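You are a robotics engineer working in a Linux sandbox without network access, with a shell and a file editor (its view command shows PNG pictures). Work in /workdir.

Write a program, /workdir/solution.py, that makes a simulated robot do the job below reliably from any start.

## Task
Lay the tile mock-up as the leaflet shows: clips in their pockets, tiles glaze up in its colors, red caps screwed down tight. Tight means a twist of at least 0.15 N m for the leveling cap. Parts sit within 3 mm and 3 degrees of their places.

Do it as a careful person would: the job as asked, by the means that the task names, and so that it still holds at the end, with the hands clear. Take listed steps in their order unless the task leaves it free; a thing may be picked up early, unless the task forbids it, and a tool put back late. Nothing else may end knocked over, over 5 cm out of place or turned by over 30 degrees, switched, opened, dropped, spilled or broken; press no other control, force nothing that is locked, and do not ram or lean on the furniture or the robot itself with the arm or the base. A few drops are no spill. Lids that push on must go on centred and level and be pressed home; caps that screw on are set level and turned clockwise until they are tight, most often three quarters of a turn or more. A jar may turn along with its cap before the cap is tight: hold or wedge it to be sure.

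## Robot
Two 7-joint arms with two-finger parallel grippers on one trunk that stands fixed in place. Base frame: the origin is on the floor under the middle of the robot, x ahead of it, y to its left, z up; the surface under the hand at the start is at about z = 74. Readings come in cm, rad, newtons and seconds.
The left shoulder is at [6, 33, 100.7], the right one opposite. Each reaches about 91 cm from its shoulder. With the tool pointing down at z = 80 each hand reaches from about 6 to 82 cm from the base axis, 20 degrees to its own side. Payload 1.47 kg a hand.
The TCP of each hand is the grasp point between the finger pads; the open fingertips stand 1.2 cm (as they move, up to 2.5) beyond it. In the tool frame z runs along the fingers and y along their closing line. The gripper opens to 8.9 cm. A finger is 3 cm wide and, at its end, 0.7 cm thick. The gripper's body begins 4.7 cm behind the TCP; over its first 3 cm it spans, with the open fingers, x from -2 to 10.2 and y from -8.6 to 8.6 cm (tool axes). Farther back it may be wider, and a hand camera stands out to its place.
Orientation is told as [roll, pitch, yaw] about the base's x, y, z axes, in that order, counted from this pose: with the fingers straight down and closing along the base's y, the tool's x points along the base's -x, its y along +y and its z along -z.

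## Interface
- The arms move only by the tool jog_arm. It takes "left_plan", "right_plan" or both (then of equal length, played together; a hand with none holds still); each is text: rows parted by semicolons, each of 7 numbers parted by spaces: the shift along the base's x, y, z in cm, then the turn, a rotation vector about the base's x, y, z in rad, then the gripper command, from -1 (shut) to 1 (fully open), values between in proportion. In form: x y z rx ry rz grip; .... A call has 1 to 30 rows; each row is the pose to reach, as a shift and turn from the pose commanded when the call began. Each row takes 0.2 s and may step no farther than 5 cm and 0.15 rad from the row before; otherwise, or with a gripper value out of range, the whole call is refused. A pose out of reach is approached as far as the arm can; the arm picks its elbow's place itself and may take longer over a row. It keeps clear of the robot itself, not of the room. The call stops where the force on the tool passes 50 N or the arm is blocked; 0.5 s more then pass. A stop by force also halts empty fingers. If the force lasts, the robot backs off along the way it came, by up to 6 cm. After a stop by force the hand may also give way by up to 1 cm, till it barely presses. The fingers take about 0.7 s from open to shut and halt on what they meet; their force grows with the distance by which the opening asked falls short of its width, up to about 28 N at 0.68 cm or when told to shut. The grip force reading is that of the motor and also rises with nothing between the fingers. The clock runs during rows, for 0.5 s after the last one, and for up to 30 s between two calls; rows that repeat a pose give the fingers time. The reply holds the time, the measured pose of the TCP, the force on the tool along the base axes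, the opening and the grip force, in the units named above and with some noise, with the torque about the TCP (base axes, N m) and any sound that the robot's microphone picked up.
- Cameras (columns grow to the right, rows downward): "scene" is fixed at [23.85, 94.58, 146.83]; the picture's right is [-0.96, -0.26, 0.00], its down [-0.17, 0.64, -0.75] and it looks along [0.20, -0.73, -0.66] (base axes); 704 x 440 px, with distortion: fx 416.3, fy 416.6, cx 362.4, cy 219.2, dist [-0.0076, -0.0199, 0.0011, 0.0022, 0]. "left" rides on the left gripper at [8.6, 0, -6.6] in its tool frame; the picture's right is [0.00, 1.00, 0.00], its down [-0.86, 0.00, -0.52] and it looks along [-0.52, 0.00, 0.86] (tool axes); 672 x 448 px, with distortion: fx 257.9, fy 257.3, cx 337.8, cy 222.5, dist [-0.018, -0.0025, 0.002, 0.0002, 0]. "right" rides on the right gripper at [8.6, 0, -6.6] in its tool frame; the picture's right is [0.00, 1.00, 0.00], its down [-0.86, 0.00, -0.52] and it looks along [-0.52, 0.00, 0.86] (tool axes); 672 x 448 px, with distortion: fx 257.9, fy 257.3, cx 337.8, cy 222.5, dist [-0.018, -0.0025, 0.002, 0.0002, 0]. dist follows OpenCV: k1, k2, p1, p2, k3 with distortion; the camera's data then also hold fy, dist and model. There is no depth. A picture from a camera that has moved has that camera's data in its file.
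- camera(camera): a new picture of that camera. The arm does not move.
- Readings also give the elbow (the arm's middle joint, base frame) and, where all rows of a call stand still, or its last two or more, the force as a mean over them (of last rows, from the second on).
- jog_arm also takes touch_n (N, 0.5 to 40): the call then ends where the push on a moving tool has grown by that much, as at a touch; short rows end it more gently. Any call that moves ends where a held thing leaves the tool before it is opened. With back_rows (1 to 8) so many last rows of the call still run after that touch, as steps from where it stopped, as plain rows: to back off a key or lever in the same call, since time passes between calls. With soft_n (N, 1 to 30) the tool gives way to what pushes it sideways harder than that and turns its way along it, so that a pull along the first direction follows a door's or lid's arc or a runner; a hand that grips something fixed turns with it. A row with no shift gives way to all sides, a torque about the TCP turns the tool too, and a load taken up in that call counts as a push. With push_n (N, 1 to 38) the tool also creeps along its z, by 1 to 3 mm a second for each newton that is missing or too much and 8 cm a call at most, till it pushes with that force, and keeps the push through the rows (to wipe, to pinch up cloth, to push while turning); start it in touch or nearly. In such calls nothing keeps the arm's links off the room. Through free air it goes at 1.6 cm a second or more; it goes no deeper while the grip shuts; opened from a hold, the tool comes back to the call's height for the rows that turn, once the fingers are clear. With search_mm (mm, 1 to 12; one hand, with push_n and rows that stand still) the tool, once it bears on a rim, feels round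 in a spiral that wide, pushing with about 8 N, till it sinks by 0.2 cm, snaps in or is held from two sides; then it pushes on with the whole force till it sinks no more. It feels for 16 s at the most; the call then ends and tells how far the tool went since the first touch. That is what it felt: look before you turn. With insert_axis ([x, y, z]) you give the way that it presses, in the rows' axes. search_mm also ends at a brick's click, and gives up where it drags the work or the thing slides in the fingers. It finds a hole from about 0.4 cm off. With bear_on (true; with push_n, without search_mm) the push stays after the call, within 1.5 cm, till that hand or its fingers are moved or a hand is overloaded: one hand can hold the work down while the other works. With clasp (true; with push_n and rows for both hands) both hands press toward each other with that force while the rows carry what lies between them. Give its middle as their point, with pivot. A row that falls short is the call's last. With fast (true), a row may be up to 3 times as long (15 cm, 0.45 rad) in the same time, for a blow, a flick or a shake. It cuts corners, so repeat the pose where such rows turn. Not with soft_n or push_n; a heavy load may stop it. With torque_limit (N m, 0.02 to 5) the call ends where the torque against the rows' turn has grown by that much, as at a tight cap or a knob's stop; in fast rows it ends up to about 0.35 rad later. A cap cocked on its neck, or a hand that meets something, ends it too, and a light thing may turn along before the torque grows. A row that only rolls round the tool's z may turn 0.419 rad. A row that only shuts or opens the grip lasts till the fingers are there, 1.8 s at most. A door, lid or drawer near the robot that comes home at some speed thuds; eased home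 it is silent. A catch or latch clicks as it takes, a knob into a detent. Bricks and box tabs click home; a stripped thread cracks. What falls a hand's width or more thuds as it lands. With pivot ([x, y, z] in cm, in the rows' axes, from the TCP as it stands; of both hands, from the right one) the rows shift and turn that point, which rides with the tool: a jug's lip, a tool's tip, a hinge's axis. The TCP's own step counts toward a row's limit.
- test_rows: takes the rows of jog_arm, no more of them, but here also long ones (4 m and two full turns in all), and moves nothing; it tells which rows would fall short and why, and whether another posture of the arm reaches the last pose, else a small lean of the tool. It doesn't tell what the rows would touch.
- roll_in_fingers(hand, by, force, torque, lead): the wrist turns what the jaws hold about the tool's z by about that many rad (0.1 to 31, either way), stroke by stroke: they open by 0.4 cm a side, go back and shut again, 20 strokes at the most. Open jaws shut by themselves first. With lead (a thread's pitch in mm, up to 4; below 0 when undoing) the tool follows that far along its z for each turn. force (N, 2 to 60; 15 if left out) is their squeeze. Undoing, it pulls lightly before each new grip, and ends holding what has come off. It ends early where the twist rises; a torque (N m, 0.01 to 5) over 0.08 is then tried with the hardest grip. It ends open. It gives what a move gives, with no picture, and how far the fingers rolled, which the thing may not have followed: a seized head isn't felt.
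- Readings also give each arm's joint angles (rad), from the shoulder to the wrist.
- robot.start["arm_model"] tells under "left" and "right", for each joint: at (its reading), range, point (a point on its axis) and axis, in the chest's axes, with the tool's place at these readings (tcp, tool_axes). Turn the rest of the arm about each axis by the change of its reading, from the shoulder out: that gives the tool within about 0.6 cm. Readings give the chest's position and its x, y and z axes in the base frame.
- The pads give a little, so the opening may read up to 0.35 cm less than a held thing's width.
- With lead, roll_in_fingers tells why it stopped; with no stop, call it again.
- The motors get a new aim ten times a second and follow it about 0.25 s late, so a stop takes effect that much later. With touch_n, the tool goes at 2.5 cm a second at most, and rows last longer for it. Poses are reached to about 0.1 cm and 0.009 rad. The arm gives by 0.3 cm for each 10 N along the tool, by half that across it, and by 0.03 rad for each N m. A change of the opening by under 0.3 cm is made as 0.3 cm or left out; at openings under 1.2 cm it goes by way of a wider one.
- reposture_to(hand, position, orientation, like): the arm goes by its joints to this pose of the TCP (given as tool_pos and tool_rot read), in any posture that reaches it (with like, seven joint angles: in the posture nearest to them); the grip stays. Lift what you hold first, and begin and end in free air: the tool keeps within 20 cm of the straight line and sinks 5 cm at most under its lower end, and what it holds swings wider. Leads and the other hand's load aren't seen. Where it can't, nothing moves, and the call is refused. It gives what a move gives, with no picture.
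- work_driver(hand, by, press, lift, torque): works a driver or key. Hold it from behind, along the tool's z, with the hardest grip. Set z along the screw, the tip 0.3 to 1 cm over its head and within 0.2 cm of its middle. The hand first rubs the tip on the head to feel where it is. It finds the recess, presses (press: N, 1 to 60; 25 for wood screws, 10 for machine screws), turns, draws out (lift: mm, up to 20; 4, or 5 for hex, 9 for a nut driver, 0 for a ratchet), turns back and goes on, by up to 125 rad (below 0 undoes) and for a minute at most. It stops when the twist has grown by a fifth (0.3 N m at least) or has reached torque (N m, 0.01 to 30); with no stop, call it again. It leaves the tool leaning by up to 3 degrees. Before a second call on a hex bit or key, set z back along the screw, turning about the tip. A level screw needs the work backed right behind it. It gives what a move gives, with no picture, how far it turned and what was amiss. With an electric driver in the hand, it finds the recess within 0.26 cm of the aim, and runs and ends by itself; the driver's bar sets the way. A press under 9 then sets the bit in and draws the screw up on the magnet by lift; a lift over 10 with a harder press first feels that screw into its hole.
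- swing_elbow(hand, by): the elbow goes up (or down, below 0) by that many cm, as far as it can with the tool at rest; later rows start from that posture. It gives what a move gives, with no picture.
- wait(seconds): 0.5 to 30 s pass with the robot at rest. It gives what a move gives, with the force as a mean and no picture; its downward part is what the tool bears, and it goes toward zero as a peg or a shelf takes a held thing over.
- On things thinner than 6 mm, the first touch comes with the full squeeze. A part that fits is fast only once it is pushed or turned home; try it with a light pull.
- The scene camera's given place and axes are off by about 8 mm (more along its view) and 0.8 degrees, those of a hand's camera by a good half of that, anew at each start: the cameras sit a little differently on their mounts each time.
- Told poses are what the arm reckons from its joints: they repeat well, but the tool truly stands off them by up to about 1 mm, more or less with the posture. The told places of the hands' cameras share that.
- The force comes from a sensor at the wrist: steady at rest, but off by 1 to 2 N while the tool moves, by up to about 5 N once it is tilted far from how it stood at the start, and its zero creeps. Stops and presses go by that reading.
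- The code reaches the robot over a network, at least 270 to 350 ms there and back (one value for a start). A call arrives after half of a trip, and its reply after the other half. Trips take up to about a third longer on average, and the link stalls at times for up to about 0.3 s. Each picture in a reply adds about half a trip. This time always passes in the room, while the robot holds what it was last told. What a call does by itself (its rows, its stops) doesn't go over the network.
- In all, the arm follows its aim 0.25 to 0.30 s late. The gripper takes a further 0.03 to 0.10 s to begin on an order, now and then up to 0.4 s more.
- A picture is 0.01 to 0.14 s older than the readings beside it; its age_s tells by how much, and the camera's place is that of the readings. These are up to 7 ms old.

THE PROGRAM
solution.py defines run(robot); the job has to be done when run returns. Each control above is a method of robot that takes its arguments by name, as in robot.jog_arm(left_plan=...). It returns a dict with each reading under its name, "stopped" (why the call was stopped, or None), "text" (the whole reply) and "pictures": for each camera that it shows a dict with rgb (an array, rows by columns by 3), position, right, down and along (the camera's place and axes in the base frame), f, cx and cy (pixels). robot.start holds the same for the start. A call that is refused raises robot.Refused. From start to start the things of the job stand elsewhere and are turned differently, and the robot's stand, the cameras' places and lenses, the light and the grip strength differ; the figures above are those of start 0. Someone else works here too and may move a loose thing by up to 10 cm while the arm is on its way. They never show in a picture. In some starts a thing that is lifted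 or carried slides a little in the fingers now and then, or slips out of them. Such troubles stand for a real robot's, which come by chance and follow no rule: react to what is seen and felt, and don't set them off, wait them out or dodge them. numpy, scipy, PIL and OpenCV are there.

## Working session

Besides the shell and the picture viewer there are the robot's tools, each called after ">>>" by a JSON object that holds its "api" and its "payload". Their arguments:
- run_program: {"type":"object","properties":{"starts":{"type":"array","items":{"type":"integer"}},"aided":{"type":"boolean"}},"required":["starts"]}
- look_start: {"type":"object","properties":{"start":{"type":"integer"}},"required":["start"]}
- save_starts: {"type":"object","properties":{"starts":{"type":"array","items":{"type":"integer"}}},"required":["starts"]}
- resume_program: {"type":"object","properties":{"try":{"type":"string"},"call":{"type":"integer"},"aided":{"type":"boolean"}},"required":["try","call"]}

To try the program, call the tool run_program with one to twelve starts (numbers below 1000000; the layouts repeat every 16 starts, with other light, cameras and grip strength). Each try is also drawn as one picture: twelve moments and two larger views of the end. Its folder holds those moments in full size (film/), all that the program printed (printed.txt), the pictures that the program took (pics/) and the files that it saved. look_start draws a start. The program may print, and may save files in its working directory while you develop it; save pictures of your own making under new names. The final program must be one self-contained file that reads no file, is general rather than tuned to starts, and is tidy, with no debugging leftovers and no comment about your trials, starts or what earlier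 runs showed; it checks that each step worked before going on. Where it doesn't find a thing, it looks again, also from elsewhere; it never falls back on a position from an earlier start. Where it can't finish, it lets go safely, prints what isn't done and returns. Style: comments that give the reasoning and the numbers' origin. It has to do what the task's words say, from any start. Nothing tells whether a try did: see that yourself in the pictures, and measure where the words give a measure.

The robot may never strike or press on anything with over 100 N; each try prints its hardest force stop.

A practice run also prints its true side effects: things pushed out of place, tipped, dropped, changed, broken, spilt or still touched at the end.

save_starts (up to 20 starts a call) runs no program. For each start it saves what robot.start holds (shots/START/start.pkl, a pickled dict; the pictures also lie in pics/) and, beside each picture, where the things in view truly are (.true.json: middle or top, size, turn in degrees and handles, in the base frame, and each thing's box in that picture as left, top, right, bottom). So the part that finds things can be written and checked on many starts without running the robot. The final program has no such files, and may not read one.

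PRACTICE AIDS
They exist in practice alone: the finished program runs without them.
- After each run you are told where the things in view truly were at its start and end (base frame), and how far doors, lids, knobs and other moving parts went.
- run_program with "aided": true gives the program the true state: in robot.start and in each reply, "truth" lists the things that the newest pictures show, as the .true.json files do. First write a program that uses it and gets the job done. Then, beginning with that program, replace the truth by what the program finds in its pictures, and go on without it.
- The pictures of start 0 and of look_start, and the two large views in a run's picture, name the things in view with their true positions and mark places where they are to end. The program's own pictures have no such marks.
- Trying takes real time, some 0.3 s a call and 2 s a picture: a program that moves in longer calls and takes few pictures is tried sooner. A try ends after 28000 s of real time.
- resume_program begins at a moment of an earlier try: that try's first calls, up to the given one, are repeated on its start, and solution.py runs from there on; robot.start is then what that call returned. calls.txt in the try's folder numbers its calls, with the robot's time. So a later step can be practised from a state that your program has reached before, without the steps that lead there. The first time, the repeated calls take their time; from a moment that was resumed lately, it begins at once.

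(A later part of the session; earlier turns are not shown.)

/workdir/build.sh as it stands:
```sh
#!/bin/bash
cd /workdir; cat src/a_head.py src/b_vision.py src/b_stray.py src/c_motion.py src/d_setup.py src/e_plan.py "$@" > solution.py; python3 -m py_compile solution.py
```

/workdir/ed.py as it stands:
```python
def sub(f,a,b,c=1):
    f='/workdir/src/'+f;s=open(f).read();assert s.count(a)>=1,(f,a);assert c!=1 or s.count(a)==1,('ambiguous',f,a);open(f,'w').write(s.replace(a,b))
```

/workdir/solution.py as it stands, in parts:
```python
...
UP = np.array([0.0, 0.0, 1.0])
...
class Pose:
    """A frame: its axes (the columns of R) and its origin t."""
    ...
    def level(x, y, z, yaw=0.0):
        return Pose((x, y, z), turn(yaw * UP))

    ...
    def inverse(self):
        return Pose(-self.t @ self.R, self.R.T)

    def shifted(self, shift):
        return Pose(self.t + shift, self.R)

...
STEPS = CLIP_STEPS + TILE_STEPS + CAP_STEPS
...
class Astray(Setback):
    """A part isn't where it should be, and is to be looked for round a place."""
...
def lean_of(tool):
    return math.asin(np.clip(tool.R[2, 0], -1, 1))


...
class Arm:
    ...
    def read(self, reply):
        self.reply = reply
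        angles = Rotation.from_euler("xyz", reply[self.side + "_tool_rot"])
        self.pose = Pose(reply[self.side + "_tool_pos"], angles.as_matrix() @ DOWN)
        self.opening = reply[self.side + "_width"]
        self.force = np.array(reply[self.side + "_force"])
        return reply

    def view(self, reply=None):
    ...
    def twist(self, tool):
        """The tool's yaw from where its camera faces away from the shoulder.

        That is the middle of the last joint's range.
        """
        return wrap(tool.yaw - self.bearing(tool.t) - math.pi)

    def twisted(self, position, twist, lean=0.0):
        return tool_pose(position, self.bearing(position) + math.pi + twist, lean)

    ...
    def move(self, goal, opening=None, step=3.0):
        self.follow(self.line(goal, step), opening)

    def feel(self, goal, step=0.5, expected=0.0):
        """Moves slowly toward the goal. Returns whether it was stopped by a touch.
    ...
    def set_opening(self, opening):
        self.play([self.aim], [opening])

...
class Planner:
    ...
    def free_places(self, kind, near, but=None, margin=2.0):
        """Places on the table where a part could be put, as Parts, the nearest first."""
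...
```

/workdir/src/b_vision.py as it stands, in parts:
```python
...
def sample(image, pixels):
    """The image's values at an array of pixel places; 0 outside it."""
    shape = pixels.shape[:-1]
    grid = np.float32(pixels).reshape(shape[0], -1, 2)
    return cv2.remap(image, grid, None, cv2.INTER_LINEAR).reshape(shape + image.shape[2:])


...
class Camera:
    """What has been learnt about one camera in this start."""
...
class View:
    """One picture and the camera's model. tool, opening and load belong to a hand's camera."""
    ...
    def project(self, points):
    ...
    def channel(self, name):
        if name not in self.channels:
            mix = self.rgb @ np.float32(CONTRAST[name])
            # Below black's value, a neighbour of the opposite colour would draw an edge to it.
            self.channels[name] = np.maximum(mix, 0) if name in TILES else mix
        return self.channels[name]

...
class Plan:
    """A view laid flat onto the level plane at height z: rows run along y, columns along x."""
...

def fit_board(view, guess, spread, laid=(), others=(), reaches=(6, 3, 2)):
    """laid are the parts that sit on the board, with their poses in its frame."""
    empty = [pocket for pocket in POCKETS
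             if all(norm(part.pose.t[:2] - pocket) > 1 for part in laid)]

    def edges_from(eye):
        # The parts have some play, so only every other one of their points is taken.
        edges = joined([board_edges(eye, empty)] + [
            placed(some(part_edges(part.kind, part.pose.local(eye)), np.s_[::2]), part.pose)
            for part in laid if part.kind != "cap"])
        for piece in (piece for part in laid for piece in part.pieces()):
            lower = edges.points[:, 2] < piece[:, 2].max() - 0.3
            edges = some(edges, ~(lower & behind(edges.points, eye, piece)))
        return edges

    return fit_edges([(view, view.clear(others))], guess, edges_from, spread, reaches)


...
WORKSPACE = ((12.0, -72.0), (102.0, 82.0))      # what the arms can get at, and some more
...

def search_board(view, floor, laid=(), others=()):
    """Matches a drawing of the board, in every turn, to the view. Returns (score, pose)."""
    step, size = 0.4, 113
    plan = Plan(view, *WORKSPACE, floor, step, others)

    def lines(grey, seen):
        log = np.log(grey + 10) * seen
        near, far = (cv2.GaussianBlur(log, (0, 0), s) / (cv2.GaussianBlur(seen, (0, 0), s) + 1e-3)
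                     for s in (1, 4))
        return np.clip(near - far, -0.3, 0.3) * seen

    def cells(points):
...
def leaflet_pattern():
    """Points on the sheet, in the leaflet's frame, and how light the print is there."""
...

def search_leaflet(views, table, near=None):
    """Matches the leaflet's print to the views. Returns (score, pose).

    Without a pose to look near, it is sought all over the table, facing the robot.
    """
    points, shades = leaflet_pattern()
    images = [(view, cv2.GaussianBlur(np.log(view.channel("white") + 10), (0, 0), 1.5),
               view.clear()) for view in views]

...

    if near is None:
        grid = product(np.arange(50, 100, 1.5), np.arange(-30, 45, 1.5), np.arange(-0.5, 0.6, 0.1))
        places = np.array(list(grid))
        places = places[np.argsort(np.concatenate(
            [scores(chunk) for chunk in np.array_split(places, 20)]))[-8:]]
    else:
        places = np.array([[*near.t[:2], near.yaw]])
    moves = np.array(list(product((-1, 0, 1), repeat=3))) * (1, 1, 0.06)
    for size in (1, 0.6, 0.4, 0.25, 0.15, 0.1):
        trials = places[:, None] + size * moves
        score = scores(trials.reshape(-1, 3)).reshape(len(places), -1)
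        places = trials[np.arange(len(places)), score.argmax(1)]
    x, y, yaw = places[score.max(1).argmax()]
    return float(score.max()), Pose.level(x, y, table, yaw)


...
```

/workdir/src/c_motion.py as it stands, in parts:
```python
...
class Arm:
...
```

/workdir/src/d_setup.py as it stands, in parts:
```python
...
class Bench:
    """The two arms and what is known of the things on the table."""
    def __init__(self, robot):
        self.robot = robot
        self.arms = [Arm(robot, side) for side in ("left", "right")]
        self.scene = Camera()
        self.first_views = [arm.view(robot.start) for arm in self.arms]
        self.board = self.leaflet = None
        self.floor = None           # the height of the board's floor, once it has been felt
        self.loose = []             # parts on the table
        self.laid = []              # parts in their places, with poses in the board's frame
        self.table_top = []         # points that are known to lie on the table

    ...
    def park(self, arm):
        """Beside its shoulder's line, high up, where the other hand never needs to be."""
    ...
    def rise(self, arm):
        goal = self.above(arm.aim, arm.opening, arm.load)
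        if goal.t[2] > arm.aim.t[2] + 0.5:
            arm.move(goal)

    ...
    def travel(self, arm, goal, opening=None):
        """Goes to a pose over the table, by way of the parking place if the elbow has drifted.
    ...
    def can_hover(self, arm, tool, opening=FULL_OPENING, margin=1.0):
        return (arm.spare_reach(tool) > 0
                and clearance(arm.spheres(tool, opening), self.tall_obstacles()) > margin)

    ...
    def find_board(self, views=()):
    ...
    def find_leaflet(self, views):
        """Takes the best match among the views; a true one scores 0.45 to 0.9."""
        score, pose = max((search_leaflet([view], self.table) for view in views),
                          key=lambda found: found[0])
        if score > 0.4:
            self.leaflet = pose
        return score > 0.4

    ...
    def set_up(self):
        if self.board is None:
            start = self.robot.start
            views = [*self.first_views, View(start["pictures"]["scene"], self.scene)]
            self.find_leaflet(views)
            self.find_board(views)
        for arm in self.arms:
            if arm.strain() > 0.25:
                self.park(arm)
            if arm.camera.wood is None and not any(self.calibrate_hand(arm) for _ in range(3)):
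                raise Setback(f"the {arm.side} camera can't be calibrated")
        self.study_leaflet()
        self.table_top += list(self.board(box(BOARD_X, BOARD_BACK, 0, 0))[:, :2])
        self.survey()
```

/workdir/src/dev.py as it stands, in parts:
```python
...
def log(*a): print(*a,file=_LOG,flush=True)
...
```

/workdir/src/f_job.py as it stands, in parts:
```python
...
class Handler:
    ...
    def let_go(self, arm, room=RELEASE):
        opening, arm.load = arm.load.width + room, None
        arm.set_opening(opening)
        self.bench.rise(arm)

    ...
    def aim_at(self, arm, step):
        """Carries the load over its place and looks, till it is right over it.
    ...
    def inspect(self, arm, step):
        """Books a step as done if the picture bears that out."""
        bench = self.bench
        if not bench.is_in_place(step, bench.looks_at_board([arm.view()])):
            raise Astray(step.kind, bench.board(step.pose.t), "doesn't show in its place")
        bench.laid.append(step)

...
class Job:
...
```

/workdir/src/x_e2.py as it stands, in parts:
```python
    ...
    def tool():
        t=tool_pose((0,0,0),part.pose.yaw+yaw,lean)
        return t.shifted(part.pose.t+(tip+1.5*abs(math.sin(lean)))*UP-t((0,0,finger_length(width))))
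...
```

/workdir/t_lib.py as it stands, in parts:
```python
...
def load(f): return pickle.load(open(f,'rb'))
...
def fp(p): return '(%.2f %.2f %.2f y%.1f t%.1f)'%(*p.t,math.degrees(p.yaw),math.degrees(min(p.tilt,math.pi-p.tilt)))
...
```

```bash
cd /workdir && python3 - <<'E'
from ed import sub
sub('b_vision.py','def fit_board(view, guess, spread, laid=(), others=(), reaches=(6, 3, 2)):','def fit_board(view, guess, spread, laid=(), reaches=(6, 3, 2)):')
sub('b_vision.py','view.clear(others))]','view.clear())]')
sub('b_vision.py','def search_board(view, floor, laid=(), others=()):','def search_board(view, floor, laid):')
sub('b_vision.py','Plan(view, *WORKSPACE, floor, step, others)','Plan(view, *WORKSPACE, floor, step)')
s=open('src/b_vision.py').read()
a=s.index("def search_leaflet(");b=s.index("    moves = np.array(list(product((-1, 0, 1)")
s=s[:a]+'''def search_leaflet(view, table):
    """Matches the leaflet's print to a view, wherever it faces the robot. Returns (score, pose)."""
    points, shades = leaflet_pattern()
    image = cv2.GaussianBlur(np.log(view.channel("white") + 10), (0, 0), 1.5)
    clear = view.clear()

    def scores(places):
        cos, sin = np.cos(places[:, 2:]), np.sin(places[:, 2:])
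        x, y, z = points.T
        pixels = view.project(np.dstack([places[:, :1] + cos * x - sin * y,
                                         places[:, 1:2] + sin * x + cos * y, table + z + 0 * cos]))
        seen = sample(clear, pixels) > 0.99
        count = seen.sum(1, keepdims=True) + 1e-6
        a, b = ((v - (v * seen).sum(1, keepdims=True) / count) * seen
                for v in (sample(image, pixels), shades))
        match = (a * b).sum(1) / np.sqrt((a * a).sum(1) * (b * b).sum(1) + 1e-6)
        return match * np.sqrt(count[:, 0] / len(points))

    grid = product(np.arange(50, 100, 1.5), np.arange(-30, 45, 1.5), np.arange(-0.5, 0.6, 0.1))
    places = np.array(list(grid))
    places = places[np.argsort(np.concatenate(
        [scores(chunk) for chunk in np.array_split(places, 20)]))[-8:]]
'''+s[b:]
open('src/b_vision.py','w').write(s)
sub('d_setup.py','search_leaflet([view], self.table)','search_leaflet(view, self.table)')
sub('d_setup.py','''        self.scene = Camera()
''','')
sub('d_setup.py','''            start = self.robot.start
            views = [*self.first_views, View(start["pictures"]["scene"], self.scene)]
''','''            views = [*self.first_views, View(self.robot.start["pictures"]["scene"], Camera())]
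''')
import pickle
sig={}
for n,c in {2:'a',3:'b',4:'c',5:'a',6:'b',14:'c',15:'a',16:'b',17:'c'}.items():
    S=pickle.load(open(f'shots/{n}/start.pkl','rb'));sig[tuple(round(float(x)) for x in S['left_tool_pos'])]=c
print(sig,[tuple(round(float(x)) for x in pickle.load(open(f'shots/{n}/start.pkl','rb'))['left_tool_pos']) for n in(27,28,29)])
open('src/x_sab.py','w').write('SIG=%r\n'%sig+'''
PLANS={'a':[('topple','clip',None),('offset',6,(0.2,0.6,.03)),('thread',14,0),('topple','cap',(-3,-1.5),15)],
       'b':[('topple','clip',(4,0),1),('offset',4,(0.8,0.1,0)),('topple','cap',None,15),('offset',12,(-.7,0,0))],
       'c':[('topple','clip',None,2),('fall',7,(2,2.2,.4)),('offset',9,(0,-.7,.1)),('thread',15,0),('fall',16,(3,2,0))]}
_TODO=[]
_carry=Job.carry
def _drop(arm):
    arm.set_opening(min(8.9,arm.opening+2.5));arm.move(arm.aim.shifted(2*UP)) if 0 else None
def _sab(job,arm,step):
    b=job.bench;H=job.handler;i=STEPS.index(step)
    for s in _TODO[:]:
        if arm.load.kind!=step.kind or job.settings>=2: break
        if s[0]=='topple' and s[1]==step.kind and i>=(s+(0,))[3] and lean_of(arm.load.pose.inverse())<.15:
            if s[2]: place=b.board((*s[2],0))
            else: place=next(job.planner.free_places('cap',np.r_[50,arm.sign*30,74],None,4.0)).pose.t
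            tools=[arm.twisted(np.r_[place[:2],b.table+8.5+2*bool(s[2])],tw,1.45) for tw in(1.8,-1.8,1.4,-1.4,2.1,-2.1)]
            tools=[t for t in tools if b.can_hover(arm,t,arm.opening,2) and b.can_hover(arm,t.shifted(6*UP),arm.opening,2)]
            if not tools: continue
            _TODO.remove(s);log('SABOTAGE',s,place.round(1))
            b.travel(arm,arm.twisted(tools[0].t+6*UP,arm.twist(tools[0]),0.3));b.travel(arm,tools[0].shifted(6*UP));arm.move(tools[0]);kind,arm.load=arm.load.kind,None;_drop(arm);arm.move(tools[0].shifted(8*UP))
            raise Astray(kind,place,'sabotaged')
        if s[0] in('offset','fall') and s[1]==i:
            _TODO.remove(s);log('SABOTAGE',s);st=H.aim_at(arm,step);du,dv,dy=s[2]
            T=b.board*step.pose;D=T*Pose.level(du,dv,0,dy)*T.inverse();tool=D*st.tool.shifted(-st.lift*UP)
            arm.move(tool.shifted((arm.aim.t[2]-tool.t[2])*UP))
            if s[0]=='offset':
                arm.feel(tool.shifted(max(st.lift,.45)*UP));H.let_go(arm);return H.inspect(arm,step)
            kind,arm.load=arm.load.kind,None;_drop(arm);arm.move(arm.aim.shifted(4*UP));raise Astray(kind,arm.pose.t,'sabotaged')
        if s[0]=='thread' and s[1]==i:
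            _TODO.remove(s);log('SABOTAGE',s);sd=Handler.screw_down
            def fake(self,arm,step):
                Handler.screw_down=sd;arm.set_opening(4.3);b.rise(arm);b.park(arm);raise Astray('cap',b.board(step.pose.t),'sabotaged')
            Handler.screw_down=fake
    return _carry(job,arm,step)
Job.carry=_sab
_r3=run
def run(robot):
    _TODO[:]=PLANS.get(SIG.get(tuple(round(float(x)) for x in robot.start['left_tool_pos'])),[]);log('PLAN',_TODO);_r3(robot)
''')
E
./build.sh src/f_job.py && cp solution.py final_candidate.py && awk 'length>100' solution.py | wc -l && ./build.sh src/f_job.py src/dev.py src/x_job.py src/x_sab.py && cat t_plan2.py | head -30; cat t_hunt*.py 2>/dev/null | head -30; ls t_*.py
```

```text
{(42, 19, 102): 'a', (45, 29, 107): 'b', (44, 15, 104): 'c', (44, 13, 101): 'a', (41, 21, 109): 'b', (45, 12, 101): 'c', (44, 14, 103): 'a', (54, 9, 98): 'b', (43, 17, 102): 'c'} [(48, 26, 98), (46, 5, 101), (44, 13, 102)]
0
from t_map import *
def fh(h):
    t=h.pose.inverse();return 'w%.1f lean%.2f sh%.1f'%(h.width,lean_of(t),t.t[0] if h.width!=7.25 else t.t[1])
def simulate(b,quiet=1.55):
    P=Planner(b);ok=True
    for step in STEPS:
        t0=time.time();target=b.board*step.pose;out=[]
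        for _ in range(6):
            m=P.next_move(step.kind,target)
            if not m: out.append('NO MOVE '+fparts([p for p in b.loose if p.kind==step.kind]));ok=False;break
            if isinstance(m,Slide):
                out.append('slide %s lean%.2f %s by %s'%(m.arm.side[0],P.to_press(*m).cost,fp(m.part.pose),m.shift[:2].round(1)));m.part.pose=m.part.pose.shifted(m.shift)
            elif m.target is target:
                s=P.to_leave(m.arm,m.hold,target);out.append('%s %s c%.2f d%.2f o%.1f'%(m.arm.side[0],fh(m.hold),m.cost,s.lift,P.to_take(m.arm,m.hold,m.part).opening));break
            else: out.append('relay %s %s %s %s->%s'%(m.part.kind,m.arm.side[0],fh(m.hold),fp(m.part.pose),fp(m.target)));m.part.pose=m.target
        else: ok=False;out.append('LOOP')
        b.loose.remove(m.part if m and m.part.kind==step.kind else [p for p in b.loose if p.kind==step.kind][0]);b.laid.append(step)
        if len(out)>1 or not m or m.cost>quiet+.8*(step.kind in('white','teal')): print(' ',step.kind,step.pose.t[:2],' | '.join(out).replace(' t0.0',''),'%.1fs'%(time.time()-t0),flush=True)
    return ok
if __name__=='__main__':
  for i in map(int,sys.argv[1:]):
    b=make(i);b.loose=[p for p in b.loose if p.score>.6];print('==',i);simulate(b)
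from t_cases import *
ims=[]
sel=sys.argv[1:]
extra={}
for run,kind,ns,pl in cases():
    V=[at(run,n) for n in ns];b=V[0][0];views=[v for _,_,v in V];S,_=ctx(run)
    known=b.loose+b.laid_parts()+extra.setdefault(run,[]);t0=time.time()
    H=Hunt(kind,pl,views,b.board,known,leaflet_pieces(b.leaflet));c=H.candidates();R=[H.refined(p) for p in c];p=max(R,key=lambda p:p.score,default=None)
    T=[t for n in ns for t in S[n][2]['truth'] if 'board' not in t['name']]
    if p:
        mid=p.pose((0,0,max(q[:,2].max() for q in SHAPES[kind])/2));t=min(T,key=lambda t:norm(t['centre']-mid))
        print(run[:3],ns[1],kind,'raw %.2f'%c[0].score,fp(p.pose),'s%.2f'%p.score,'| mid',mid.round(2),'T',t['name'],t['centre'],t['yaw'],t['tilt'],'%.1fs'%(time.time()-t0))
        if p.score>.45: extra[run].append(p)
    else: print(run,ns,kind,None)
    v=views[1];im=np.uint8(v.rgb).copy()
    if p:
        for q in p.pieces(): cv2.polylines(im,[cv2.convexHull(np.int32(np.round(v.project(q)*8)))],1,(255,0,255),1,shift=3)
    cc=v.project(np.r_[pl,b.table+2]);im=np.pad(im,((150,150),(150,150),(0,0)))[int(cc[1])+20:int(cc[1])+280,int(cc[0]):int(cc[0])+300].copy()
    cv2.putText(im,'%s %d'%(run[:3],ns[1]),(2,14),0,.5,(0,0,255),1);ims.append(im)
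ims+=[ims[0]*0]*(-len(ims)%5);save(np.vstack([np.hstack(ims[i:i+5]) for i in range(0,len(ims),5)]))
t_a.py
t_cal.py
t_cases.py
t_dbg.py
t_ev.py
t_ev2.py
t_fk.py
t_hunt.py
t_insp.py
t_j.py
t_leaf.py
t_lib.py
t_load.py
t_map.py
t_parts.py
t_place.py
t_plan.py
t_plan2.py
t_s3.py
t_shape.py
t_vis.py
t_x.py
t_zoom.py
```

```bash
cd /workdir && (python3 t_hunt.py 2>&1 | cut -c1-130 | tail -22; python3 t_plan2.py 9 13 2>&1 | cut -c1-150 | tail -24; python3 - <<'E'
from t_lib import *
for n in(0,9,12):
    S=load(f'shots/{n}/start.pkl')
    class R: start=S
    b=Bench(R);v=[*b.first_views,View(S['pictures']['scene'],Camera())];print(b.find_leaflet(v),fp(b.leaflet));b.find_board(v)
E
)
```

```text
021 19 clip raw 0.43 (49.52 1.55 75.80 y-78.9 t10.4) s1.00 | mid [49.57  1.2  77.72] T leveling clip [49.6, 1.2, 77.6] 101.0 10 1.
021 36 cap raw 0.74 (53.74 -56.27 75.99 y42.9 t102.7) s0.74 | mid [ 52.99 -55.19  75.7 ] T leveling clip [55.2, -36.7, 75.9] 27.0 
021 53 white raw 0.90 (48.91 17.96 75.78 y9.4 t0.2) s0.98 | mid [48.91 17.96 76.28] T wall tile [48.9, 18.0, 76.3] 9.0 0 1.3s
021 70 clip raw 0.76 (43.29 -39.48 74.06 y-153.1 t0.5) s1.00 | mid [ 43.28 -39.49  76.01] T leveling clip [43.4, -39.4, 75.9] 27.0
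021 86 teal raw 0.93 (59.88 27.11 75.52 y51.4 t12.5) s0.98 | mid [59.89 27.22 76.01] T wall tile [59.9, 27.2, 76.1] 50.0 12 0.9s
021 102 orange raw 0.97 (60.98 0.45 75.63 y-85.6 t4.0) s0.96 | mid [60.98  0.42 76.13] T half tile [61.1, 0.4, 76.2] -86.0 4 0.4s
021 120 cap raw 0.85 (51.11 6.20 77.41 y136.4 t104.7) s0.85 | mid [50.39  5.1  77.07] T leveling clip [49.6, 1.2, 77.6] 101.0 10 0
022 15 white raw 0.44 (43.43 5.95 76.16 y-161.1 t4.9) s1.00 | mid [43.43  5.91 76.66] T wall tile [43.3, 5.8, 76.7] -161.0 5 1.4s
022 31 teal raw 0.68 (38.92 -8.04 75.70 y-162.8 t0.5) s0.98 | mid [38.92 -8.03 76.2 ] T wall tile [39.0, -8.0, 76.3] 18.0 0 0.8s
022 47 cap raw 0.92 (58.54 -16.34 76.60 y154.2 t173.3) s0.92 | mid [ 58.52 -16.49  75.26] T half tile [63.8, -20.5, 74.5] 84.0 0 0
022 64 cap raw 0.91 (51.12 11.70 77.03 y-74.6 t18.6) s0.97 | mid [51.48 11.92 78.31] T leveling cap [51.4, 11.9, 78.3] -128.0 19 0
022 80 teal raw 0.89 (47.04 27.89 73.87 y49.0 t0.5) s1.00 | mid [47.04 27.89 74.37] T wall tile [47.0, 27.8, 74.5] 49.0 0 0.9s
022 96 cap raw 0.92 (43.10 -28.24 73.99 y48.2 t0.2) s1.00 | mid [ 43.1  -28.24  75.34] T leveling clip [48.4, -11.6, 76.9] 90.0 0 
023 14 clip raw 0.69 (45.98 14.64 75.73 y-169.7 t11.3) s1.00 | mid [46.36 14.63 77.64] T leveling clip [46.3, 14.7, 77.6] -169.0 1
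023 31 clip raw 0.54 (36.91 -3.37 75.43 y-110.7 t2.7) s1.00 | mid [37.   -3.36 77.38] T leveling clip [37.0, -3.3, 77.3] -110.0 0 
023 47 white raw 0.98 (48.27 3.68 75.77 y-36.2 t0.2) s1.00 | mid [48.27  3.68 76.27] T wall tile [48.3, 3.7, 76.3] -36.0 0 0.9s
023 63 white raw 0.73 (37.01 22.51 75.77 y26.8 t10.4) s1.00 | mid [37.01 22.6  76.26] T wall tile [37.0, 22.6, 76.3] 26.0 10 1.4s
023 80 yellow raw 0.82 (28.76 -15.93 74.91 y-53.8 t0.7) s1.00 | mid [ 28.76 -15.93  75.41] T half tile [28.8, -15.9, 75.5] -54.0 0
023 97 clip raw 0.74 (42.01 -35.24 74.00 y-99.4 t1.1) s1.00 | mid [ 42.02 -35.21  75.95] T leveling clip [42.1, -35.2, 75.9] 81.0 
== 9
  clip [ 3.9 -5.5] relay clip r w1.3 lean0.55 sh0.3 (86.85 -36.10 73.97 y124.8)->(64.14 -29.05 73.97 y150.0) | r w0.4 lean0.00 sh0.0 c0.39 d0.00 o2.6 
  yellow [-11.625   8.25 ] r w7.2 lean0.25 sh-0.1 c2.07 d0.32 o8.8 0.2s
  orange [11.625  8.25 ] r w7.2 lean0.00 sh0.0 c1.58 d0.32 o8.8 0.3s
  orange [-11.625  -2.75 ] r w7.2 lean0.00 sh0.0 c1.63 d0.32 o8.8 0.5s
  yellow [11.625 -2.75 ] r w7.2 lean0.00 sh0.0 c1.56 d0.32 o8.8 0.5s
  teal [-7.75 -8.25] l w5.0 lean0.12 sh0.0 c2.37 d0.92 o6.6 0.8s
  white [ 7.75 -8.25] l w5.0 lean0.40 sh0.1 c2.91 d0.92 o6.6 0.8s
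  cap [ 3.9 -5.5] relay cap r w2.9 lean0.12 sh0.2 (75.29 -12.81 73.97 y-0.0)->(58.14 -21.05 73.97 y-0.0) | r w2.9 lean0.00 sh0.0 c0.50 d0.00 o5.1 0.2s
== 13
  yellow [-11.625   8.25 ] l w5.0 lean0.25 sh0.0 c2.26 d0.32 o6.6 0.1s
  orange [-11.625  -2.75 ] r w7.2 lean0.12 sh-0.0 c1.91 d0.32 o8.8 0.4s
  yellow [11.625 -2.75 ] slide r lean0.70 (89.35 -22.41 74.02 y123.7) by [-2.8  2.8] | relay yellow r w7.2 lean0.55 sh0.7 (86.52 -19.59 74.02 y123.7)-
  teal [-7.75 -8.25] slide l lean0.40 (77.79 6.67 74.02 y79.5) by [-4.2  4.2] | l w5.0 lean0.25 sh0.0 c2.76 d0.92 o6.6 1.9s
  white [ 7.75 -8.25] slide l lean0.40 (80.41 50.31 74.02 y101.2) by [-6.  0.] | l w5.0 lean0.00 sh0.0 c2.24 d0.92 o6.6 1.4s
True (70.25 5.10 74.00 y-8.5 t0.0)
True (83.55 -2.85 74.00 y2.3 t0.0)
True (76.20 -0.30 74.00 y1.4 t0.0)
```

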